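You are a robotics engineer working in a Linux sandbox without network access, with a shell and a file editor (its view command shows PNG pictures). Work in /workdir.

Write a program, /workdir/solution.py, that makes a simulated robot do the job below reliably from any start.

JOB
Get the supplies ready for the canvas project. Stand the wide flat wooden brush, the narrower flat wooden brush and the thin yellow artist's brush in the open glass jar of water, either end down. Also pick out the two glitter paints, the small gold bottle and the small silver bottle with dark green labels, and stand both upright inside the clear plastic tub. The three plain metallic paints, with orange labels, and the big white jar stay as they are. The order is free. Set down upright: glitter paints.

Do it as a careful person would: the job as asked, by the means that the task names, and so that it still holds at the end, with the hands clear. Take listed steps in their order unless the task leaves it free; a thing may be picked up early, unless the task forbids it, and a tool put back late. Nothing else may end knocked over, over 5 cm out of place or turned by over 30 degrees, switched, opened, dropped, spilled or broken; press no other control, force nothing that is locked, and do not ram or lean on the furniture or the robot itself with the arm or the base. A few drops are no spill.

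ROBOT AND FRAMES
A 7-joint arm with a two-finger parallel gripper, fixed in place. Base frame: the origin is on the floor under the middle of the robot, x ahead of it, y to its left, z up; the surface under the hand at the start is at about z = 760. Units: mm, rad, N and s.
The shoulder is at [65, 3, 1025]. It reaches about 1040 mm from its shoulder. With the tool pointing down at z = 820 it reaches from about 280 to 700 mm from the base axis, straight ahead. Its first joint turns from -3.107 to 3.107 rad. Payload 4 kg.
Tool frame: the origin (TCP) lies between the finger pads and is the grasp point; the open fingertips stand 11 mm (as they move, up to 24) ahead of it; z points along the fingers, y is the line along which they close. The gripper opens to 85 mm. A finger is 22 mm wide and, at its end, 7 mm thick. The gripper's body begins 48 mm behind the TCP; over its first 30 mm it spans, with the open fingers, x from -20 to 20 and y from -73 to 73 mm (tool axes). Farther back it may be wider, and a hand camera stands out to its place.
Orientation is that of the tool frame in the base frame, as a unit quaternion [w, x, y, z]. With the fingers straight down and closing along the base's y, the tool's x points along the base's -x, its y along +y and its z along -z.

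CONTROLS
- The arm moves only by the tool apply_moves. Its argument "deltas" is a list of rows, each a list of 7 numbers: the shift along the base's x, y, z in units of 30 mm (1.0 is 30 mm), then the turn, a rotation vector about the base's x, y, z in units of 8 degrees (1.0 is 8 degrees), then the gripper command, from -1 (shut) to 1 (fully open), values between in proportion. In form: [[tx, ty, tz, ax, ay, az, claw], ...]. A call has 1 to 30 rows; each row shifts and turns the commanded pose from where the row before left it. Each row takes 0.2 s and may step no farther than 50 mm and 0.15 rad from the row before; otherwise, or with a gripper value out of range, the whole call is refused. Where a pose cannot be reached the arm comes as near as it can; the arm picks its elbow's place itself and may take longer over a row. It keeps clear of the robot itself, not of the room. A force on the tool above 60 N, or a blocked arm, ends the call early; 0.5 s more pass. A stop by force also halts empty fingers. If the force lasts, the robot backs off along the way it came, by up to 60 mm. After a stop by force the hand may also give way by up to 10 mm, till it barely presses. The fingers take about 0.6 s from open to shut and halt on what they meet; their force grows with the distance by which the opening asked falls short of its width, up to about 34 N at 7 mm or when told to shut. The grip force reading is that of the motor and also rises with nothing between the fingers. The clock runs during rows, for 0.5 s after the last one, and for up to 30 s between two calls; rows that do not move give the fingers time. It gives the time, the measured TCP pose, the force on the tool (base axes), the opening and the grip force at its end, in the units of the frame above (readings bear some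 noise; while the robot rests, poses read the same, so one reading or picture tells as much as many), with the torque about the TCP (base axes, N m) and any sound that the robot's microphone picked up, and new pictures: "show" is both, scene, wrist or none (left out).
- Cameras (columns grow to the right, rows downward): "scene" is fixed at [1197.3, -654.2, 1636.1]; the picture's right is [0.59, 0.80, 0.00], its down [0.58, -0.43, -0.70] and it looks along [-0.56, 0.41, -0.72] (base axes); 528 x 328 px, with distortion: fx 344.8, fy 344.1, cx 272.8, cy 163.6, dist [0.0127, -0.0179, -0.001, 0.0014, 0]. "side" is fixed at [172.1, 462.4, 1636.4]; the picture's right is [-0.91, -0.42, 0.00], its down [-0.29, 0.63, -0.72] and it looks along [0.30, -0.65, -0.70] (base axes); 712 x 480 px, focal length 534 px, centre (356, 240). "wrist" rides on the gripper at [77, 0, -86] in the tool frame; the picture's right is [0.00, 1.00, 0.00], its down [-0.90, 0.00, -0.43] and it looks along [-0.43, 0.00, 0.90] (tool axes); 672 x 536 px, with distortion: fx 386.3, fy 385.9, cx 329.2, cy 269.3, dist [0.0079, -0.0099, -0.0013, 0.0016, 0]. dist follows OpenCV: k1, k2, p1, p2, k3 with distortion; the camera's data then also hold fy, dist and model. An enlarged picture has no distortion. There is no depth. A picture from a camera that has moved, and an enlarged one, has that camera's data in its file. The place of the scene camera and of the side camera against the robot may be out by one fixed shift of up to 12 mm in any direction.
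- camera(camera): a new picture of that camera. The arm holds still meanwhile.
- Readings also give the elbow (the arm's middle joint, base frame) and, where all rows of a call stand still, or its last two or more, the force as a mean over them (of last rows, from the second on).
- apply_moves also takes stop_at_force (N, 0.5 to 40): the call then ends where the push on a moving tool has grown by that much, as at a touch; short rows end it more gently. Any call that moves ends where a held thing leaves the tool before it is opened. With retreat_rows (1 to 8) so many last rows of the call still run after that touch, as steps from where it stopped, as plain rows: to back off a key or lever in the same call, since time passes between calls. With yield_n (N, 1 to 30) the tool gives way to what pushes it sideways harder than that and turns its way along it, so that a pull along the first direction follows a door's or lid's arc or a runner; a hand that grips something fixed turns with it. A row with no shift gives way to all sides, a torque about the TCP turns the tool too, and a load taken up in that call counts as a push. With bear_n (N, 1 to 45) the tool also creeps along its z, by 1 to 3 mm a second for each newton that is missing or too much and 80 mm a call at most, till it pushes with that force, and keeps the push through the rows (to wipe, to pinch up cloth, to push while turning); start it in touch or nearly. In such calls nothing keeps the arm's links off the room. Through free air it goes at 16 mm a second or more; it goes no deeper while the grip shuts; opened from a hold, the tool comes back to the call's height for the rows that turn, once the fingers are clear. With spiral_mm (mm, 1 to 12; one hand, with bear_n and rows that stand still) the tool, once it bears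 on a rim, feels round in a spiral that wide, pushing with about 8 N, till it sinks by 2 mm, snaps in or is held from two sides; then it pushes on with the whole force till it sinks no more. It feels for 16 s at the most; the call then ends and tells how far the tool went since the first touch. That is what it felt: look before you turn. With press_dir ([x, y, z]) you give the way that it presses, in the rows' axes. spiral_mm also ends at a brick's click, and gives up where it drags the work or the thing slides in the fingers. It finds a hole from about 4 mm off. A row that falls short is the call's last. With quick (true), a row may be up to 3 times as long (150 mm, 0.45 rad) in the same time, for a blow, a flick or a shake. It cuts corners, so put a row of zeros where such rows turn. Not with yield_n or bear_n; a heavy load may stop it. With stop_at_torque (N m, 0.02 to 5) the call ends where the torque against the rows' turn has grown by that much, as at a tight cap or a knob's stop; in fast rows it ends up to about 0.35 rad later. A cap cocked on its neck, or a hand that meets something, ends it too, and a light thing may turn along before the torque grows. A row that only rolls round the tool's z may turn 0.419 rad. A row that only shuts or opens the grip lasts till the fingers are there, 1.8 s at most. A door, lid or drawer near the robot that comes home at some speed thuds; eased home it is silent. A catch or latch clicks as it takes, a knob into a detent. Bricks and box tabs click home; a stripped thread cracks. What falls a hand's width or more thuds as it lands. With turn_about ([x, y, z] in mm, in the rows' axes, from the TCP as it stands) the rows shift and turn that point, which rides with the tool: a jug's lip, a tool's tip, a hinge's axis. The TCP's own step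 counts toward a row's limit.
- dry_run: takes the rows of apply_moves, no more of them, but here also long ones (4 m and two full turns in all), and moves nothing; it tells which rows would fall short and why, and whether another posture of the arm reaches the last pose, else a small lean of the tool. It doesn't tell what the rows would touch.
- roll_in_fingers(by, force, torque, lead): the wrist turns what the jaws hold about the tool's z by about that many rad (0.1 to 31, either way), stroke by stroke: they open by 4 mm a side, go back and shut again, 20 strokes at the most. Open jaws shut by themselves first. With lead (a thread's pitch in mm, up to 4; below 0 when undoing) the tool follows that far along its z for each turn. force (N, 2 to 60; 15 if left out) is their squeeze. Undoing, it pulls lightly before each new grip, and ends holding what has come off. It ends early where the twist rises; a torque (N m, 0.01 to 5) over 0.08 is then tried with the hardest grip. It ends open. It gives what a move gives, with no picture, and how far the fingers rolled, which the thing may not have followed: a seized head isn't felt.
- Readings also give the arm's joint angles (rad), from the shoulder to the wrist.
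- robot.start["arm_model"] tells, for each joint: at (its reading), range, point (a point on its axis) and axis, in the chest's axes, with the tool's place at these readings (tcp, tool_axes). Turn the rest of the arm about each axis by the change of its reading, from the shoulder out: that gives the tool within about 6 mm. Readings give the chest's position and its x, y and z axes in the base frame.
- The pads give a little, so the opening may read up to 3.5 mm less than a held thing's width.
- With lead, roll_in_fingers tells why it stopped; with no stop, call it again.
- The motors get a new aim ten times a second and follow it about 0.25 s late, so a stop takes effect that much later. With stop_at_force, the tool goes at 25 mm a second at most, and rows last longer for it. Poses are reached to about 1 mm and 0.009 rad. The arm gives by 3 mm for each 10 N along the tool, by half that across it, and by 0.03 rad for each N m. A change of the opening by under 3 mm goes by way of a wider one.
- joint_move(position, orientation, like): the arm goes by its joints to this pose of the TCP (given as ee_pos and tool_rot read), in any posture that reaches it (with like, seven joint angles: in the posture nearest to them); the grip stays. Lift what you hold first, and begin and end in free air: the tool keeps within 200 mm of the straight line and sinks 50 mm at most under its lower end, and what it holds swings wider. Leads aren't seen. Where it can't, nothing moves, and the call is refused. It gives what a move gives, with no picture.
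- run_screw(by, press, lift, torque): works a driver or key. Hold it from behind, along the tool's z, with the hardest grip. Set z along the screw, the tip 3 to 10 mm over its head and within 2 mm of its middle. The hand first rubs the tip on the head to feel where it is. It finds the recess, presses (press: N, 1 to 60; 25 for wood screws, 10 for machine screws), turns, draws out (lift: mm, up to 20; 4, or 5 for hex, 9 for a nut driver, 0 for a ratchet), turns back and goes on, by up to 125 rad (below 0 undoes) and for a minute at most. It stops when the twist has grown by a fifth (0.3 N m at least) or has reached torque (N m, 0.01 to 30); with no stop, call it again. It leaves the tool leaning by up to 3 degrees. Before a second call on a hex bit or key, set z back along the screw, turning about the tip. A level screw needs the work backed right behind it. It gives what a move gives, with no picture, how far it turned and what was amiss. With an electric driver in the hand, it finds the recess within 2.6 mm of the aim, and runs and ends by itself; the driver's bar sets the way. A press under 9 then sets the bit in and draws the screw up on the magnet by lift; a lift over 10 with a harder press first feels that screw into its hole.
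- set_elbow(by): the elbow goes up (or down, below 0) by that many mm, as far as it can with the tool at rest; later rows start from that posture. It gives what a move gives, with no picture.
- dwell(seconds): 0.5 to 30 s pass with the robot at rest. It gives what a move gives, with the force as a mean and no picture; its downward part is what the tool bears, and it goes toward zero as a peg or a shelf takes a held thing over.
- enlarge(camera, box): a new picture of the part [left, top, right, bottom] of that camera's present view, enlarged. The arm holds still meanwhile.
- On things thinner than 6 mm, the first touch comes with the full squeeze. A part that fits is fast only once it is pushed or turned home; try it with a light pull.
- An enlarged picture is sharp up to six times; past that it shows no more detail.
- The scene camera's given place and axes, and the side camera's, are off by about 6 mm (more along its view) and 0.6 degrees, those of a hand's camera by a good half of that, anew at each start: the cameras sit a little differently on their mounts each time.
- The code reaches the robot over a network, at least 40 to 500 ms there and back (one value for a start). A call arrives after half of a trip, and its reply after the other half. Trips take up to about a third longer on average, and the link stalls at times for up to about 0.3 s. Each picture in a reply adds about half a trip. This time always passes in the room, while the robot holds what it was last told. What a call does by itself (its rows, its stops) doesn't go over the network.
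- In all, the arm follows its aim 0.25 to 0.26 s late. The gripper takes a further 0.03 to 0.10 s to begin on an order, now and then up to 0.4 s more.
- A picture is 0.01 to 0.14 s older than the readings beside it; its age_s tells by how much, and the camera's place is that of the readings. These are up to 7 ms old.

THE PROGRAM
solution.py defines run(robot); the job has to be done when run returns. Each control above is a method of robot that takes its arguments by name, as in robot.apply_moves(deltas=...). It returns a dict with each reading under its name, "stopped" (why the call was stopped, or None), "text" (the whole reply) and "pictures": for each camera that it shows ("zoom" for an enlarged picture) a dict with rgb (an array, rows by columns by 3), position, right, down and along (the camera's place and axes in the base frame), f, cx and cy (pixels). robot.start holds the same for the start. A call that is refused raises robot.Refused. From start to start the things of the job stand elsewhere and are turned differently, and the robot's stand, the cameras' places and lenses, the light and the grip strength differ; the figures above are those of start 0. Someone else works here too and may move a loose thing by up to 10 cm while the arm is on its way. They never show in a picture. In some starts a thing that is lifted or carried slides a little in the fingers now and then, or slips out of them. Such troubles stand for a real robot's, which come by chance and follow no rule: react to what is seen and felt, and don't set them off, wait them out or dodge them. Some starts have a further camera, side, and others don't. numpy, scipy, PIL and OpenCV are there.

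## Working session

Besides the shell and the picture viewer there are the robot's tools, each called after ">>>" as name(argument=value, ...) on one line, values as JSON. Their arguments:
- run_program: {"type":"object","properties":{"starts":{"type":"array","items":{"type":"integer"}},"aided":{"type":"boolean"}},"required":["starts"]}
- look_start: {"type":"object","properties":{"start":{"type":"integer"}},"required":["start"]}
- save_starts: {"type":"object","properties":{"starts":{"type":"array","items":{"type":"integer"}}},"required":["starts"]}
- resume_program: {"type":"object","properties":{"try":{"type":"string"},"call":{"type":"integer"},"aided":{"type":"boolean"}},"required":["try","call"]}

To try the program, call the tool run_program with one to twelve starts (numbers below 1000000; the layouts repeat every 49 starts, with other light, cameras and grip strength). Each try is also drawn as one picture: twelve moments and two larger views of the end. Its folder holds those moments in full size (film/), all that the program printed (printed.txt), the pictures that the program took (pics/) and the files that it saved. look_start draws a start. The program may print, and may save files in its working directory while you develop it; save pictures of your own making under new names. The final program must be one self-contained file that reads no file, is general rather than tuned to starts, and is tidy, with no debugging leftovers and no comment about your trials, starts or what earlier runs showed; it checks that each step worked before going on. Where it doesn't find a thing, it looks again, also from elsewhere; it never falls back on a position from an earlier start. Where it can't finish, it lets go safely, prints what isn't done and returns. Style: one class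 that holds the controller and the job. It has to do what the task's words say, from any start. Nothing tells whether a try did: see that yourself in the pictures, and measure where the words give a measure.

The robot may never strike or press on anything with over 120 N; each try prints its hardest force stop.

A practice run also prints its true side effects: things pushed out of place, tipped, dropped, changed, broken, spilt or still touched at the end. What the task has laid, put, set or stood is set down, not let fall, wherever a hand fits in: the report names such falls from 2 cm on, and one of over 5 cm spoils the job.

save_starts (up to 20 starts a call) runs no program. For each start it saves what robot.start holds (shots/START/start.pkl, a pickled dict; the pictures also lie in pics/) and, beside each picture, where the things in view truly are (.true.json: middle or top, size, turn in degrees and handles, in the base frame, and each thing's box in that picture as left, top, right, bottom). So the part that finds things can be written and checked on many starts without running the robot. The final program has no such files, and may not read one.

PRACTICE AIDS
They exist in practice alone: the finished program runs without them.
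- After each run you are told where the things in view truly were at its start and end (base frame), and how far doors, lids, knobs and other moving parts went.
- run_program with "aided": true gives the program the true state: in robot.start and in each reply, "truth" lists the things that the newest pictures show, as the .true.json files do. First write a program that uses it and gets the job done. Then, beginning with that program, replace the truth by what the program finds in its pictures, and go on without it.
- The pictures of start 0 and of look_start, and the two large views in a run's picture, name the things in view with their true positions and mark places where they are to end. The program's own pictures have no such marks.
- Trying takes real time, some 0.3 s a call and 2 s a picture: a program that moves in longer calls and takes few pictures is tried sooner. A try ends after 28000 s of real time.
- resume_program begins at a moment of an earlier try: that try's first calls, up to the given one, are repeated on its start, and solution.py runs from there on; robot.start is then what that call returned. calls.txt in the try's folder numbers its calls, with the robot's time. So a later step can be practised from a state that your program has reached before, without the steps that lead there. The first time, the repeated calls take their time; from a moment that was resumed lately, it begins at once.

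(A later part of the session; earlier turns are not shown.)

>>> run_program(starts=[2452,2453,2466,2472,2476,2456,2460,2463,2468,2474,2478,2484])

```text
start 2452: the program ran to its end; ended at 592 s after 330 calls; force stops 0; side effects: none; picture: runs/035_start2452/film.png
truly, at the start (base frame, mm): wide chip brush middle [686.0, -32.0, 803.0], turned -10.0 degrees; rinsing jar middle [310.0, -271.0, 817.0], turned -60.0 degrees; round display stand middle [904.0, 34.0, 794.0], turned -90.0 degrees; narrow chip brush middle [682.0, 12.0, 806.0], turned -6.0 degrees; yellow artist brush middle [675.0, 36.0, 802.0], turned 0.0 degrees; gold glitter paint bottle middle [1003.0, -35.0, 867.0], turned 67.0 degrees; clear mixing tub middle [843.0, 33.0, 854.0], turned -90.0 degrees; silver glitter paint bottle middle [851.0, 147.0, 867.0], turned -51.0 degrees
truly, at the end (base frame, mm): wide chip brush middle [303.0, -290.0, 852.0], turned 69.0 degrees; rinsing jar middle [310.0, -271.0, 817.0], turned -60.0 degrees; round display stand middle [904.0, 34.0, 794.0], turned -90.0 degrees; narrow chip brush middle [306.0, -281.0, 851.0], turned 68.0 degrees; yellow artist brush middle [313.0, -268.0, 848.0], turned 69.0 degrees; gold glitter paint bottle middle [822.0, 32.0, 871.0], turned 47.0 degrees; clear mixing tub middle [843.0, 33.0, 854.0], turned -90.0 degrees; silver glitter paint bottle middle [866.0, 34.0, 871.0], turned -58.0 degrees; gold glitter paint flip lid middle [823.0, 32.0, 923.0], turned to 0.0 degrees (shut 0.0, open 150.0); black bottle cap middle [822.0, 32.0, 912.0], turned 47.0 degrees; silver glitter paint flip lid middle [866.0, 34.0, 923.0], turned to -0.0 degrees (shut 0.0, open 150.0); black bottle cap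 middle [866.0, 34.0, 912.0], turned -58.0 degrees; brown jar lid middle [961.0, 60.0, 945.0], turned -89.0 degrees; gold paint flip lid middle [911.0, -22.0, 919.0], turned to -0.0 degrees (shut 0.0, open 150.0); black bottle cap middle [911.0, -22.0, 908.0], turned -98.0 degrees; pearl paint flip lid middle [885.0, -68.0, 919.0], turned to -0.0 degrees (shut 0.0, open 150.0)
truly, parts that move: pearl paint flip lid turns from 0 (shut) to 150 (open) degrees: -0 at the start, -0 to -0 on the way, -0 at the end; gold paint flip lid turns from 0 (shut) to 150 (open) degrees: -0 at the start, -0 to -0 on the way, -0 at the end; silver paint flip lid turns from 0 (shut) to 150 (open) degrees: -0 at the start, -0 to -0 on the way, -0 at the end; silver glitter paint flip lid turns from 0 (shut) to 150 (open) degrees: -0 at the start, -0 to -0 on the way, -0 at the end; gold glitter paint flip lid turns from 0 (shut) to 150 (open) degrees: -0 at the start, -0 to 0.1 on the way, 0 at the end
Done.

start 2453: the program ran to its end; ended at 576 s after 330 calls; force stops 0; side effects: none; picture: runs/035_start2453/film.png
truly, at the start (base frame, mm): wide chip brush middle [686.0, -82.0, 803.0], turned -10.0 degrees; rinsing jar middle [325.0, -55.0, 817.0], turned 80.0 degrees; round display stand middle [904.0, -16.0, 794.0], turned -90.0 degrees; narrow chip brush middle [682.0, -38.0, 806.0], turned -6.0 degrees; yellow artist brush middle [675.0, -14.0, 802.0], turned 0.0 degrees; gold glitter paint bottle middle [974.0, 97.0, 867.0], turned 97.0 degrees; clear mixing tub middle [843.0, -17.0, 854.0], turned -90.0 degrees; silver glitter paint bottle middle [849.0, 91.0, 867.0], turned -47.0 degrees
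truly, at the end (base frame, mm): wide chip brush middle [323.0, -76.0, 852.0], turned 84.0 degrees; rinsing jar middle [325.0, -55.0, 817.0], turned 80.0 degrees; round display stand middle [904.0, -16.0, 794.0], turned -90.0 degrees; narrow chip brush middle [324.0, -66.0, 851.0], turned 83.0 degrees; yellow artist brush middle [326.0, -52.0, 847.0], turned 84.0 degrees; gold glitter paint bottle middle [822.0, -17.0, 871.0], turned 126.0 degrees; clear mixing tub middle [843.0, -17.0, 854.0], turned -90.0 degrees; silver glitter paint bottle middle [866.0, -16.0, 871.0], turned -54.0 degrees; gold glitter paint flip lid middle [822.0, -17.0, 923.0], turned to -0.0 degrees (shut 0.0, open 150.0); black bottle cap middle [822.0, -17.0, 912.0], turned 126.0 degrees; silver glitter paint flip lid middle [866.0, -16.0, 923.0], turned to -0.0 degrees (shut 0.0, open 150.0); black bottle cap middle [866.0, -16.0, 912.0], turned -54.0 degrees; brown jar lid middle [961.0, 10.0, 945.0], turned -89.0 degrees; gold paint flip lid middle [911.0, -72.0, 919.0], turned to -0.0 degrees (shut 0.0, open 150.0); black bottle cap middle [911.0, -72.0, 908.0], turned -98.0 degrees; base paint jar middle [961.0, 10.0, 885.0], turned -89.0 degrees
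truly, parts that move: pearl paint flip lid turns from 0 (shut) to 150 (open) degrees: -0 at the start, -0 to -0 on the way, -0 at the end; gold paint flip lid turns from 0 (shut) to 150 (open) degrees: -0 at the start, -0 to -0 on the way, -0 at the end; silver paint flip lid turns from 0 (shut) to 150 (open) degrees: -0 at the start, -0 to -0 on the way, -0 at the end; silver glitter paint flip lid turns from 0 (shut) to 150 (open) degrees: -0 at the start, -0 to -0 on the way, -0 at the end; gold glitter paint flip lid turns from 0 (shut) to 150 (open) degrees: -0 at the start, -0 to -0 on the way, -0 at the end
Done.

start 2466: the program ran to its end; ended at 585 s after 329 calls; force stops 0; side effects: none; picture: runs/035_start2466/film.png
truly, at the start (base frame, mm): wide chip brush middle [686.0, 68.0, 803.0], turned -10.0 degrees; rinsing jar middle [306.0, -192.0, 817.0], turned 145.0 degrees; round display stand middle [904.0, 134.0, 794.0], turned -90.0 degrees; narrow chip brush middle [682.0, 112.0, 806.0], turned -6.0 degrees; yellow artist brush middle [675.0, 136.0, 802.0], turned 0.0 degrees; gold glitter paint bottle middle [828.0, 239.0, 867.0], turned -10.0 degrees; clear mixing tub middle [843.0, 133.0, 854.0], turned -90.0 degrees; silver glitter paint bottle middle [889.0, 212.0, 867.0], turned -76.0 degrees
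truly, at the end (base frame, mm): wide chip brush middle [299.0, -211.0, 852.0], turned 65.0 degrees; rinsing jar middle [306.0, -192.0, 817.0], turned 145.0 degrees; round display stand middle [904.0, 134.0, 794.0], turned -90.0 degrees; narrow chip brush middle [303.0, -203.0, 852.0], turned 70.0 degrees; yellow artist brush middle [308.0, -188.0, 847.0], turned 68.0 degrees; gold glitter paint bottle middle [864.0, 136.0, 871.0], turned -17.0 degrees; clear mixing tub middle [843.0, 133.0, 854.0], turned -90.0 degrees; silver glitter paint bottle middle [823.0, 132.0, 871.0], turned -60.0 degrees; silver glitter paint flip lid middle [823.0, 132.0, 923.0], turned to 0.0 degrees (shut 0.0, open 150.0); black bottle cap middle [823.0, 132.0, 912.0], turned -60.0 degrees; gold glitter paint flip lid middle [864.0, 136.0, 923.0], turned to -0.0 degrees (shut 0.0, open 150.0); black bottle cap middle [864.0, 136.0, 912.0], turned -17.0 degrees; brown jar lid middle [961.0, 160.0, 945.0], turned -89.0 degrees; gold paint flip lid middle [911.0, 78.0, 919.0], turned to -0.0 degrees (shut 0.0, open 150.0); black bottle cap middle [911.0, 78.0, 908.0], turned -98.0 degrees; pearl paint flip lid middle [885.0, 32.0, 919.0], turned to -0.0 degrees (shut 0.0, open 150.0)
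truly, parts that move: pearl paint flip lid turns from 0 (shut) to 150 (open) degrees: -0 at the start, -0 to -0 on the way, -0 at the end; silver paint flip lid turns from 0 (shut) to 150 (open) degrees: -0 at the start, -0 to -0 on the way, -0 at the end; gold paint flip lid turns from 0 (shut) to 150 (open) degrees: -0 at the start, -0 to -0 on the way, -0 at the end; silver glitter paint flip lid turns from 0 (shut) to 150 (open) degrees: -0 at the start, -0 to 0.1 on the way, 0 at the end; gold glitter paint flip lid turns from 0 (shut) to 150 (open) degrees: -0 at the start, -0 to -0 on the way, -0 at the end
Done.

start 2472: the program ran to its end; ended at 713 s after 374 calls; force stops 0; side effects: none; picture: runs/035_start2472/film.png
truly, at the start (base frame, mm): wide chip brush middle [686.0, -132.0, 803.0], turned -10.0 degrees; rinsing jar middle [340.0, -128.0, 817.0], turned 95.0 degrees; round display stand middle [904.0, -66.0, 794.0], turned -90.0 degrees; narrow chip brush middle [682.0, -88.0, 806.0], turned -6.0 degrees; yellow artist brush middle [675.0, -64.0, 802.0], turned 0.0 degrees; gold glitter paint bottle middle [865.0, 43.0, 867.0], turned -93.0 degrees; clear mixing tub middle [843.0, -67.0, 854.0], turned -90.0 degrees; silver glitter paint bottle middle [926.0, 48.0, 867.0], turned 81.0 degrees
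truly, at the end (base frame, mm): wide chip brush middle [337.0, -148.0, 852.0], turned 80.0 degrees; rinsing jar middle [340.0, -128.0, 817.0], turned 95.0 degrees; round display stand middle [904.0, -66.0, 794.0], turned -90.0 degrees; narrow chip brush middle [339.0, -139.0, 851.0], turned 79.0 degrees; yellow artist brush middle [342.0, -125.0, 847.0], turned 81.0 degrees; gold glitter paint bottle middle [865.0, -68.0, 871.0], turned -100.0 degrees; clear mixing tub middle [843.0, -67.0, 854.0], turned -90.0 degrees; silver glitter paint bottle middle [822.0, -65.0, 871.0], turned 118.0 degrees; silver glitter paint flip lid middle [822.0, -65.0, 923.0], turned to -0.0 degrees (shut 0.0, open 150.0); black bottle cap middle [822.0, -65.0, 912.0], turned 118.0 degrees; gold glitter paint flip lid middle [865.0, -68.0, 923.0], turned to -0.0 degrees (shut 0.0, open 150.0); black bottle cap middle [865.0, -68.0, 912.0], turned -100.0 degrees; brown jar lid middle [961.0, -40.0, 945.0], turned -89.0 degrees; gold paint flip lid middle [911.0, -122.0, 919.0], turned to -0.0 degrees (shut 0.0, open 150.0); black bottle cap middle [911.0, -122.0, 908.0], turned -98.0 degrees; base paint jar middle [961.0, -40.0, 885.0], turned -89.0 degrees
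truly, parts that move: pearl paint flip lid turns from 0 (shut) to 150 (open) degrees: -0 at the start, -0 to -0 on the way, -0 at the end; gold paint flip lid turns from 0 (shut) to 150 (open) degrees: -0 at the start, -0 to -0 on the way, -0 at the end; silver paint flip lid turns from 0 (shut) to 150 (open) degrees: -0 at the start, -0 to -0 on the way, -0 at the end; gold glitter paint flip lid turns from 0 (shut) to 150 (open) degrees: -0 at the start, -0 to -0 on the way, -0 at the end; silver glitter paint flip lid turns from 0 (shut) to 150 (open) degrees: -0 at the start, -0 to -0 on the way, -0 at the end
Setback: the paint bottle slipped out of the fingers
Done.

start 2476: the program ran to its end; ended at 558 s after 330 calls; force stops 0; side effects: none; picture: runs/035_start2476/film.png
truly, at the start (base frame, mm): wide chip brush middle [427.0, -543.0, 803.0], turned -55.0 degrees; rinsing jar middle [11.0, -493.0, 817.0], turned 178.0 degrees; round display stand middle [628.0, -650.0, 794.0], turned -135.0 degrees; narrow chip brush middle [455.0, -509.0, 806.0], turned -51.0 degrees; yellow artist brush middle [467.0, -487.0, 802.0], turned -45.0 degrees; gold glitter paint bottle middle [678.0, -546.0, 867.0], turned -138.0 degrees; clear mixing tub middle [585.0, -608.0, 854.0], turned -135.0 degrees; silver glitter paint bottle middle [673.0, -585.0, 867.0], turned -121.0 degrees; drop cloth middle [427.0, -483.0, 763.0]
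truly, at the end (base frame, mm): wide chip brush middle [-7.0, -503.0, 852.0], turned 33.0 degrees; rinsing jar middle [11.0, -493.0, 817.0], turned 178.0 degrees; round display stand middle [628.0, -650.0, 794.0], turned -135.0 degrees; narrow chip brush middle [1.0, -499.0, 851.0], turned 32.0 degrees; yellow artist brush middle [14.0, -492.0, 848.0], turned 32.0 degrees; gold glitter paint bottle middle [602.0, -624.0, 871.0], turned -100.0 degrees; clear mixing tub middle [585.0, -608.0, 854.0], turned -135.0 degrees; silver glitter paint bottle middle [569.0, -594.0, 871.0], turned -106.0 degrees; silver glitter paint flip lid middle [569.0, -594.0, 923.0], turned to -0.0 degrees (shut 0.0, open 150.0); black bottle cap middle [569.0, -594.0, 912.0], turned -106.0 degrees; gold glitter paint flip lid middle [602.0, -624.0, 923.0], turned to -0.0 degrees (shut 0.0, open 150.0); black bottle cap middle [602.0, -624.0, 912.0], turned -100.0 degrees; brown jar lid middle [687.0, -672.0, 945.0], turned -134.0 degrees; gold paint flip lid middle [593.0, -695.0, 919.0], turned to -0.0 degrees (shut 0.0, open 150.0); black bottle cap middle [593.0, -695.0, 908.0], turned -143.0 degrees; base paint jar middle [687.0, -672.0, 885.0], turned -134.0 degrees
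truly, parts that move: pearl paint flip lid turns from 0 (shut) to 150 (open) degrees: -0 at the start, -0 to -0 on the way, -0 at the end; gold paint flip lid turns from 0 (shut) to 150 (open) degrees: -0 at the start, -0 to -0 on the way, -0 at the end; silver paint flip lid turns from 0 (shut) to 150 (open) degrees: -0 at the start, -0 to -0 on the way, -0 at the end; silver glitter paint flip lid turns from 0 (shut) to 150 (open) degrees: -0 at the start, -0 to 0.1 on the way, -0 at the end; gold glitter paint flip lid turns from 0 (shut) to 150 (open) degrees: -0 at the start, -0 to -0 on the way, -0 at the end
Done.

start 2456: the program ran to its end; ended at 652 s after 342 calls; force stops 0; side effects: none; picture: runs/035_start2456/film.png
truly, at the start (base frame, mm): wide chip brush middle [686.0, -232.0, 803.0], turned -10.0 degrees; rinsing jar middle [308.0, -458.0, 817.0], turned 146.0 degrees; round display stand middle [904.0, -166.0, 794.0], turned -90.0 degrees; narrow chip brush middle [682.0, -188.0, 806.0], turned -6.0 degrees; yellow artist brush middle [675.0, -164.0, 802.0], turned 0.0 degrees; gold glitter paint bottle middle [865.0, -57.0, 867.0], turned -93.0 degrees; clear mixing tub middle [843.0, -167.0, 854.0], turned -90.0 degrees; silver glitter paint bottle middle [889.0, -88.0, 867.0], turned -76.0 degrees; zip bag middle [723.0, -68.0, 789.0]; drop cloth middle [643.0, -191.0, 763.0]; gold glitter paint flip lid middle [865.0, -57.0, 919.0], turned to -0.0 degrees (shut 0.0, open 150.0); black bottle cap middle [865.0, -57.0, 908.0], turned -93.0 degrees
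truly, at the end (base frame, mm): wide chip brush middle [300.0, -477.0, 852.0], turned 70.0 degrees; rinsing jar middle [308.0, -458.0, 817.0], turned 146.0 degrees; round display stand middle [904.0, -166.0, 794.0], turned -90.0 degrees; narrow chip brush middle [304.0, -469.0, 851.0], turned 71.0 degrees; yellow artist brush middle [310.0, -455.0, 847.0], turned 70.0 degrees; gold glitter paint bottle middle [865.0, -172.0, 871.0], turned -65.0 degrees; clear mixing tub middle [843.0, -167.0, 854.0], turned -90.0 degrees; silver glitter paint bottle middle [822.0, -163.0, 871.0], turned -72.0 degrees; silver glitter paint flip lid middle [822.0, -163.0, 923.0], turned to -0.0 degrees (shut 0.0, open 150.0); black bottle cap middle [822.0, -163.0, 912.0], turned -72.0 degrees; gold glitter paint flip lid middle [864.0, -172.0, 923.0], turned to -0.0 degrees (shut 0.0, open 150.0); black bottle cap middle [865.0, -172.0, 912.0], turned -65.0 degrees; brown jar lid middle [961.0, -140.0, 945.0], turned -89.0 degrees; gold paint flip lid middle [911.0, -222.0, 919.0], turned to -0.0 degrees (shut 0.0, open 150.0); black bottle cap middle [911.0, -222.0, 908.0], turned -98.0 degrees; base paint jar middle [961.0, -140.0, 885.0], turned -89.0 degrees
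truly, parts that move: gold glitter paint flip lid turns from 0 (shut) to 150 (open) degrees: -0 at the start, -0 to -0 on the way, -0 at the end; pearl paint flip lid turns from 0 (shut) to 150 (open) degrees: -0 at the start, -0 to -0 on the way, -0 at the end; gold paint flip lid turns from 0 (shut) to 150 (open) degrees: -0 at the start, -0 to -0 on the way, -0 at the end; silver paint flip lid turns from 0 (shut) to 150 (open) degrees: -0 at the start, -0 to -0 on the way, -0 at the end; silver glitter paint flip lid turns from 0 (shut) to 150 (open) degrees: -0 at the start, -0 to 0.1 on the way, -0 at the end
Done.

start 2460: the program ran to its end; ended at 599 s after 339 calls; force stops 0; side effects: none; picture: runs/035_start2460/film.png
truly, at the start (base frame, mm): wide chip brush middle [686.0, -132.0, 803.0], turned -10.0 degrees; rinsing jar middle [266.0, -420.0, 817.0], turned 59.0 degrees; round display stand middle [904.0, -66.0, 794.0], turned -90.0 degrees; narrow chip brush middle [682.0, -88.0, 806.0], turned -6.0 degrees; yellow artist brush middle [675.0, -64.0, 802.0], turned 0.0 degrees; gold glitter paint bottle middle [865.0, 43.0, 867.0], turned -93.0 degrees; clear mixing tub middle [843.0, -67.0, 854.0], turned -90.0 degrees; silver glitter paint bottle middle [889.0, 12.0, 867.0], turned -76.0 degrees; white rag middle [718.0, -251.0, 770.0]
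truly, at the end (base frame, mm): wide chip brush middle [254.0, -437.0, 852.0], turned 57.0 degrees; rinsing jar middle [266.0, -420.0, 817.0], turned 59.0 degrees; round display stand middle [904.0, -66.0, 794.0], turned -90.0 degrees; narrow chip brush middle [260.0, -430.0, 851.0], turned 57.0 degrees; yellow artist brush middle [268.0, -417.0, 847.0], turned 58.0 degrees; gold glitter paint bottle middle [865.0, -67.0, 871.0], turned -55.0 degrees; clear mixing tub middle [843.0, -67.0, 854.0], turned -90.0 degrees; silver glitter paint bottle middle [822.0, -66.0, 871.0], turned -56.0 degrees; silver glitter paint flip lid middle [822.0, -66.0, 923.0], turned to -0.0 degrees (shut 0.0, open 150.0); black bottle cap middle [822.0, -66.0, 912.0], turned -56.0 degrees; gold glitter paint flip lid middle [865.0, -68.0, 923.0], turned to -0.0 degrees (shut 0.0, open 150.0); black bottle cap middle [865.0, -67.0, 912.0], turned -55.0 degrees; brown jar lid middle [961.0, -40.0, 945.0], turned -89.0 degrees; gold paint flip lid middle [911.0, -122.0, 919.0], turned to -0.0 degrees (shut 0.0, open 150.0); black bottle cap middle [911.0, -122.0, 908.0], turned -98.0 degrees; base paint jar middle [961.0, -40.0, 885.0], turned -89.0 degrees
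truly, parts that move: pearl paint flip lid turns from 0 (shut) to 150 (open) degrees: -0 at the start, -0 to -0 on the way, -0 at the end; gold paint flip lid turns from 0 (shut) to 150 (open) degrees: -0 at the start, -0 to -0 on the way, -0 at the end; silver paint flip lid turns from 0 (shut) to 150 (open) degrees: -0 at the start, -0 to -0 on the way, -0 at the end; silver glitter paint flip lid turns from 0 (shut) to 150 (open) degrees: -0 at the start, -0 to -0 on the way, -0 at the end; gold glitter paint flip lid turns from 0 (shut) to 150 (open) degrees: -0 at the start, -0 to -0 on the way, -0 at the end
Setback: the fingers missed the narrow brush
Done.

start 2463: the program ran to its end; ended at 617 s after 343 calls; force stops 0; side effects: none; picture: runs/035_start2463/film.png
truly, at the start (base frame, mm): wide chip brush middle [686.0, -182.0, 803.0], turned -10.0 degrees; rinsing jar middle [300.0, -535.0, 817.0], turned -73.0 degrees; round display stand middle [904.0, -116.0, 794.0], turned -90.0 degrees; narrow chip brush middle [682.0, -138.0, 806.0], turned -6.0 degrees; yellow artist brush middle [675.0, -114.0, 802.0], turned 0.0 degrees; gold glitter paint bottle middle [865.0, -7.0, 867.0], turned -93.0 degrees; clear mixing tub middle [843.0, -117.0, 854.0], turned -90.0 degrees; silver glitter paint bottle middle [889.0, -38.0, 867.0], turned -76.0 degrees; zip bag middle [723.0, -18.0, 789.0]
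truly, at the end (base frame, mm): wide chip brush middle [297.0, -555.0, 852.0], turned 81.0 degrees; rinsing jar middle [300.0, -535.0, 817.0], turned -73.0 degrees; round display stand middle [904.0, -116.0, 794.0], turned -90.0 degrees; narrow chip brush middle [297.0, -546.0, 851.0], turned 81.0 degrees; yellow artist brush middle [298.0, -531.0, 848.0], turned 78.0 degrees; gold glitter paint bottle middle [865.0, -119.0, 871.0], turned -65.0 degrees; clear mixing tub middle [843.0, -117.0, 854.0], turned -90.0 degrees; silver glitter paint bottle middle [822.0, -113.0, 871.0], turned -61.0 degrees; silver glitter paint flip lid middle [821.0, -113.0, 923.0], turned to 0.0 degrees (shut 0.0, open 150.0); black bottle cap middle [822.0, -113.0, 912.0], turned -61.0 degrees; gold glitter paint flip lid middle [865.0, -119.0, 923.0], turned to -0.0 degrees (shut 0.0, open 150.0); black bottle cap middle [865.0, -119.0, 912.0], turned -65.0 degrees; brown jar lid middle [961.0, -90.0, 945.0], turned -89.0 degrees; gold paint flip lid middle [911.0, -172.0, 919.0], turned to -0.0 degrees (shut 0.0, open 150.0); black bottle cap middle [911.0, -172.0, 908.0], turned -98.0 degrees; base paint jar middle [961.0, -90.0, 885.0], turned -89.0 degrees
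truly, parts that move: pearl paint flip lid turns from 0 (shut) to 150 (open) degrees: -0 at the start, -0 to -0 on the way, -0 at the end; gold paint flip lid turns from 0 (shut) to 150 (open) degrees: -0 at the start, -0 to -0 on the way, -0 at the end; silver paint flip lid turns from 0 (shut) to 150 (open) degrees: -0 at the start, -0 to -0 on the way, -0 at the end; silver glitter paint flip lid turns from 0 (shut) to 150 (open) degrees: -0 at the start, -0 to -0 on the way, 0 at the end; gold glitter paint flip lid turns from 0 (shut) to 150 (open) degrees: -0 at the start, -0 to -0 on the way, -0 at the end
Done.

start 2468: the program ran to its end; ended at 587 s after 330 calls; force stops 0; side effects: none; picture: runs/035_start2468/film.png
truly, at the start (base frame, mm): wide chip brush middle [686.0, -132.0, 803.0], turned -10.0 degrees; rinsing jar middle [316.0, -473.0, 817.0], turned -21.0 degrees; round display stand middle [904.0, -66.0, 794.0], turned -90.0 degrees; narrow chip brush middle [682.0, -88.0, 806.0], turned -6.0 degrees; yellow artist brush middle [675.0, -64.0, 802.0], turned 0.0 degrees; gold glitter paint bottle middle [865.0, 43.0, 867.0], turned -93.0 degrees; clear mixing tub middle [843.0, -67.0, 854.0], turned -90.0 degrees; silver glitter paint bottle middle [889.0, 12.0, 867.0], turned -76.0 degrees
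truly, at the end (base frame, mm): wide chip brush middle [307.0, -491.0, 852.0], turned 67.0 degrees; rinsing jar middle [316.0, -473.0, 817.0], turned -21.0 degrees; round display stand middle [904.0, -66.0, 794.0], turned -90.0 degrees; narrow chip brush middle [311.0, -483.0, 851.0], turned 66.0 degrees; yellow artist brush middle [319.0, -470.0, 847.0], turned 67.0 degrees; gold glitter paint bottle middle [865.0, -68.0, 871.0], turned -60.0 degrees; clear mixing tub middle [843.0, -67.0, 854.0], turned -90.0 degrees; silver glitter paint bottle middle [822.0, -65.0, 871.0], turned -56.0 degrees; silver glitter paint flip lid middle [822.0, -65.0, 923.0], turned to -0.0 degrees (shut 0.0, open 150.0); black bottle cap middle [822.0, -65.0, 912.0], turned -56.0 degrees; gold glitter paint flip lid middle [865.0, -68.0, 923.0], turned to -0.0 degrees (shut 0.0, open 150.0); black bottle cap middle [865.0, -68.0, 912.0], turned -60.0 degrees; brown jar lid middle [961.0, -40.0, 945.0], turned -89.0 degrees; gold paint flip lid middle [911.0, -122.0, 919.0], turned to -0.0 degrees (shut 0.0, open 150.0); black bottle cap middle [911.0, -122.0, 908.0], turned -98.0 degrees; base paint jar middle [961.0, -40.0, 885.0], turned -89.0 degrees
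truly, parts that move: pearl paint flip lid turns from 0 (shut) to 150 (open) degrees: -0 at the start, -0 to -0 on the way, -0 at the end; gold paint flip lid turns from 0 (shut) to 150 (open) degrees: -0 at the start, -0 to -0 on the way, -0 at the end; silver paint flip lid turns from 0 (shut) to 150 (open) degrees: -0 at the start, -0 to -0 on the way, -0 at the end; silver glitter paint flip lid turns from 0 (shut) to 150 (open) degrees: -0 at the start, -0 to -0 on the way, -0 at the end; gold glitter paint flip lid turns from 0 (shut) to 150 (open) degrees: -0 at the start, -0 to -0 on the way, -0 at the end
Done.

start 2474: the program ran to its end; ended at 639 s after 330 calls; force stops 0; side effects: none; picture: runs/035_start2474/film.png
truly, at the start (base frame, mm): wide chip brush middle [686.0, -132.0, 803.0], turned -10.0 degrees; rinsing jar middle [337.0, -383.0, 817.0], turned -15.0 degrees; round display stand middle [904.0, -66.0, 794.0], turned -90.0 degrees; narrow chip brush middle [682.0, -88.0, 806.0], turned -6.0 degrees; yellow artist brush middle [675.0, -64.0, 802.0], turned 0.0 degrees; gold glitter paint bottle middle [865.0, 43.0, 867.0], turned -93.0 degrees; clear mixing tub middle [843.0, -67.0, 854.0], turned -90.0 degrees; silver glitter paint bottle middle [889.0, 12.0, 867.0], turned -76.0 degrees
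truly, at the end (base frame, mm): wide chip brush middle [330.0, -402.0, 852.0], turned 77.0 degrees; rinsing jar middle [337.0, -383.0, 817.0], turned -15.0 degrees; round display stand middle [904.0, -66.0, 794.0], turned -90.0 degrees; narrow chip brush middle [334.0, -393.0, 852.0], turned 73.0 degrees; yellow artist brush middle [341.0, -380.0, 848.0], turned 72.0 degrees; gold glitter paint bottle middle [866.0, -68.0, 871.0], turned -61.0 degrees; clear mixing tub middle [843.0, -67.0, 854.0], turned -90.0 degrees; silver glitter paint bottle middle [821.0, -65.0, 871.0], turned -56.0 degrees; silver glitter paint flip lid middle [821.0, -65.0, 923.0], turned to -0.0 degrees (shut 0.0, open 150.0); black bottle cap middle [821.0, -65.0, 912.0], turned -56.0 degrees; gold glitter paint flip lid middle [866.0, -68.0, 923.0], turned to -0.0 degrees (shut 0.0, open 150.0); black bottle cap middle [866.0, -68.0, 912.0], turned -61.0 degrees; brown jar lid middle [961.0, -40.0, 945.0], turned -89.0 degrees; gold paint flip lid middle [911.0, -122.0, 919.0], turned to -0.0 degrees (shut 0.0, open 150.0); black bottle cap middle [911.0, -122.0, 908.0], turned -98.0 degrees; base paint jar middle [961.0, -40.0, 885.0], turned -89.0 degrees
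truly, parts that move: pearl paint flip lid turns from 0 (shut) to 150 (open) degrees: -0 at the start, -0 to -0 on the way, -0 at the end; gold paint flip lid turns from 0 (shut) to 150 (open) degrees: -0 at the start, -0 to -0 on the way, -0 at the end; silver paint flip lid turns from 0 (shut) to 150 (open) degrees: -0 at the start, -0 to -0 on the way, -0 at the end; silver glitter paint flip lid turns from 0 (shut) to 150 (open) degrees: -0 at the start, -0 to -0 on the way, -0 at the end; gold glitter paint flip lid turns from 0 (shut) to 150 (open) degrees: -0 at the start, -0 to -0 on the way, -0 at the end
Done.

start 2478: the program ran to its end; ended at 649 s after 364 calls; force stops 0; side effects: none; picture: runs/035_start2478/film.png
truly, at the start (base frame, mm): wide chip brush middle [686.0, -32.0, 803.0], turned -10.0 degrees; rinsing jar middle [262.0, -399.0, 817.0], turned -150.0 degrees; round display stand middle [904.0, 34.0, 794.0], turned -90.0 degrees; narrow chip brush middle [682.0, 12.0, 806.0], turned -6.0 degrees; yellow artist brush middle [675.0, 36.0, 802.0], turned 0.0 degrees; gold glitter paint bottle middle [865.0, 143.0, 867.0], turned -93.0 degrees; clear mixing tub middle [843.0, 33.0, 854.0], turned -90.0 degrees; silver glitter paint bottle middle [889.0, 112.0, 867.0], turned -76.0 degrees
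truly, at the end (base frame, mm): wide chip brush middle [252.0, -416.0, 852.0], turned 59.0 degrees; rinsing jar middle [262.0, -399.0, 817.0], turned -150.0 degrees; round display stand middle [904.0, 34.0, 794.0], turned -90.0 degrees; narrow chip brush middle [256.0, -408.0, 852.0], turned 60.0 degrees; yellow artist brush middle [265.0, -396.0, 847.0], turned 62.0 degrees; gold glitter paint bottle middle [866.0, 35.0, 871.0], turned -55.0 degrees; clear mixing tub middle [843.0, 33.0, 854.0], turned -90.0 degrees; silver glitter paint bottle middle [823.0, 32.0, 871.0], turned -53.0 degrees; silver glitter paint flip lid middle [822.0, 32.0, 923.0], turned to -0.0 degrees (shut 0.0, open 150.0); black bottle cap middle [823.0, 32.0, 912.0], turned -53.0 degrees; gold glitter paint flip lid middle [866.0, 35.0, 923.0], turned to -0.0 degrees (shut 0.0, open 150.0); black bottle cap middle [866.0, 35.0, 912.0], turned -55.0 degrees; brown jar lid middle [961.0, 60.0, 945.0], turned -89.0 degrees; gold paint flip lid middle [911.0, -22.0, 919.0], turned to -0.0 degrees (shut 0.0, open 150.0); black bottle cap middle [911.0, -22.0, 908.0], turned -98.0 degrees; pearl paint flip lid middle [885.0, -68.0, 919.0], turned to -0.0 degrees (shut 0.0, open 150.0)
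truly, parts that move: pearl paint flip lid turns from 0 (shut) to 150 (open) degrees: -0 at the start, -0 to -0 on the way, -0 at the end; gold paint flip lid turns from 0 (shut) to 150 (open) degrees: -0 at the start, -0 to -0 on the way, -0 at the end; silver paint flip lid turns from 0 (shut) to 150 (open) degrees: -0 at the start, -0 to -0 on the way, -0 at the end; silver glitter paint flip lid turns from 0 (shut) to 150 (open) degrees: -0 at the start, -0 to -0 on the way, -0 at the end; gold glitter paint flip lid turns from 0 (shut) to 150 (open) degrees: -0 at the start, -0 to -0 on the way, -0 at the end
Setback: the paint bottle slipped out of the fingers
Done.

start 2484: the program ran to its end; ended at 652 s after 329 calls; force stops 0; side effects: none; picture: runs/035_start2484/film.png
truly, at the start (base frame, mm): wide chip brush middle [686.0, -32.0, 803.0], turned -10.0 degrees; rinsing jar middle [312.0, -292.0, 817.0], turned 166.0 degrees; round display stand middle [904.0, 34.0, 794.0], turned -90.0 degrees; narrow chip brush middle [682.0, 12.0, 806.0], turned -6.0 degrees; yellow artist brush middle [675.0, 36.0, 802.0], turned 0.0 degrees; gold glitter paint bottle middle [865.0, 143.0, 867.0], turned -93.0 degrees; clear mixing tub middle [843.0, 33.0, 854.0], turned -90.0 degrees; silver glitter paint bottle middle [889.0, 112.0, 867.0], turned -76.0 degrees; drop cloth middle [643.0, 9.0, 763.0]; zip bag middle [723.0, 132.0, 789.0]; white rag middle [718.0, -151.0, 770.0]
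truly, at the end (base frame, mm): wide chip brush middle [303.0, -311.0, 852.0], turned 64.0 degrees; rinsing jar middle [312.0, -292.0, 817.0], turned 166.0 degrees; round display stand middle [904.0, 34.0, 794.0], turned -90.0 degrees; narrow chip brush middle [305.0, -302.0, 851.0], turned 64.0 degrees; yellow artist brush middle [315.0, -290.0, 847.0], turned 64.0 degrees; gold glitter paint bottle middle [865.0, 35.0, 871.0], turned -55.0 degrees; clear mixing tub middle [843.0, 33.0, 854.0], turned -90.0 degrees; silver glitter paint bottle middle [820.0, 33.0, 871.0], turned -56.0 degrees; silver glitter paint flip lid middle [820.0, 33.0, 923.0], turned to -0.0 degrees (shut 0.0, open 150.0); black bottle cap middle [820.0, 33.0, 912.0], turned -56.0 degrees; gold glitter paint flip lid middle [864.0, 35.0, 923.0], turned to -0.0 degrees (shut 0.0, open 150.0); black bottle cap middle [865.0, 35.0, 912.0], turned -55.0 degrees; brown jar lid middle [961.0, 60.0, 945.0], turned -89.0 degrees; gold paint flip lid middle [911.0, -22.0, 919.0], turned to -0.0 degrees (shut 0.0, open 150.0); black bottle cap middle [911.0, -22.0, 908.0], turned -98.0 degrees; pearl paint flip lid middle [885.0, -68.0, 919.0], turned to -0.0 degrees (shut 0.0, open 150.0)
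truly, parts that move: pearl paint flip lid turns from 0 (shut) to 150 (open) degrees: -0 at the start, -0 to -0 on the way, -0 at the end; gold paint flip lid turns from 0 (shut) to 150 (open) degrees: -0 at the start, -0 to -0 on the way, -0 at the end; silver paint flip lid turns from 0 (shut) to 150 (open) degrees: -0 at the start, -0 to -0 on the way, -0 at the end; silver glitter paint flip lid turns from 0 (shut) to 150 (open) degrees: -0 at the start, -0 to -0 on the way, -0 at the end; gold glitter paint flip lid turns from 0 (shut) to 150 (open) degrees: -0 at the start, -0 to -0 on the way, -0 at the end
Done.
```

View /workdir/runs/035_start2472/film.png

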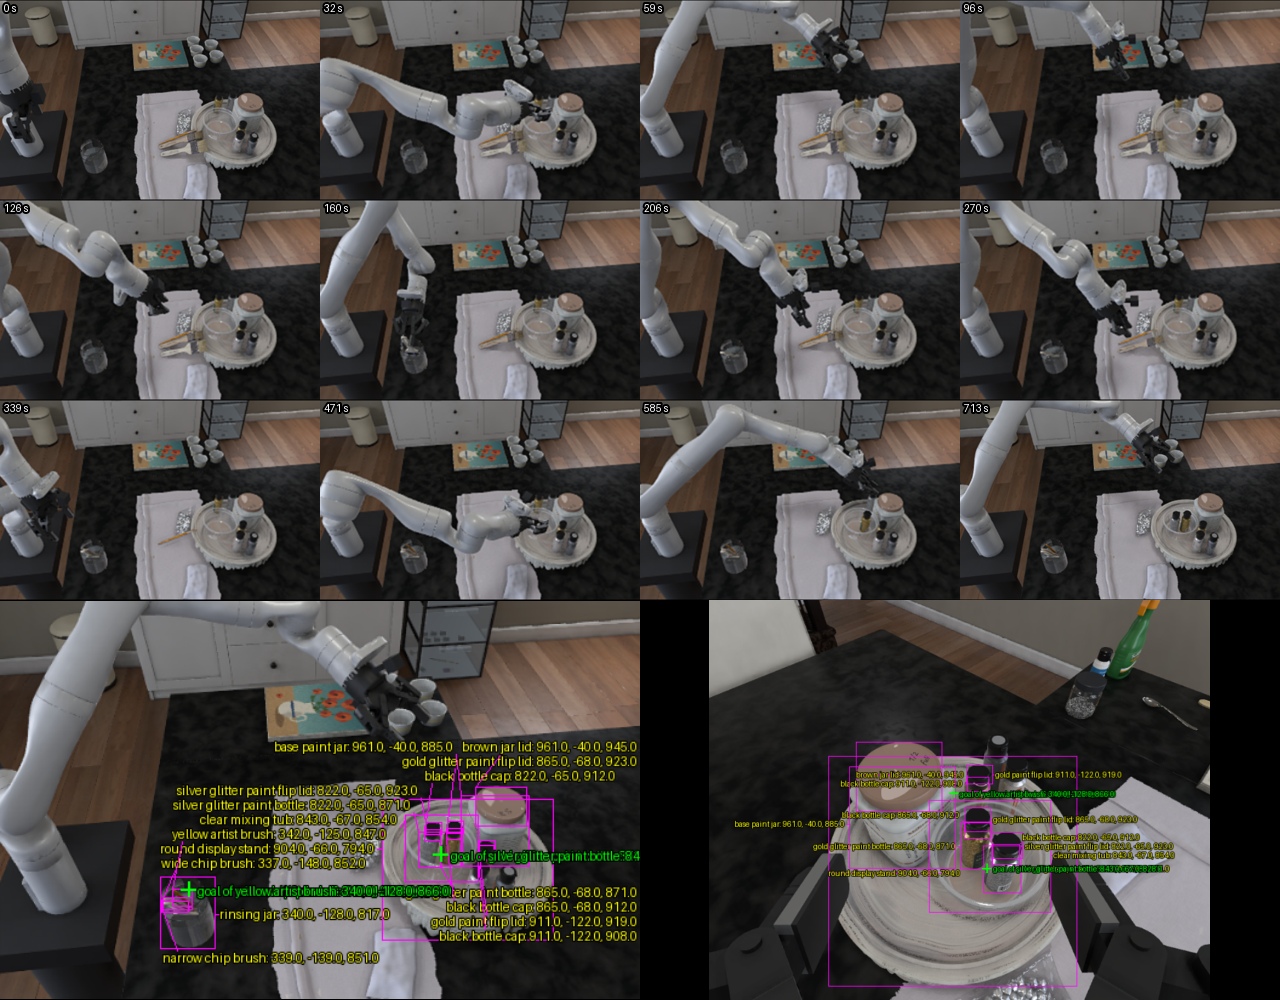

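```bash
cd /workdir; cmp solution.py runs/035_start2484/solution.py && echo "same as tested"; awk 'length>119' solution.py | wc -l; grep -nE "open\(|pickle|truth|start [0-9]|TODO|debug" solution.py; grep -c '^class ' solution.py; grep -H -v '^Done' runs/034_*/printed.txt runs/035_*/printed.txt
```

```text
same as tested
0
1
runs/035_start2460/printed.txt:Setback: the fingers missed the narrow brush
runs/035_start2472/printed.txt:Setback: the paint bottle slipped out of the fingers
runs/035_start2478/printed.txt:Setback: the paint bottle slipped out of the fingers
```

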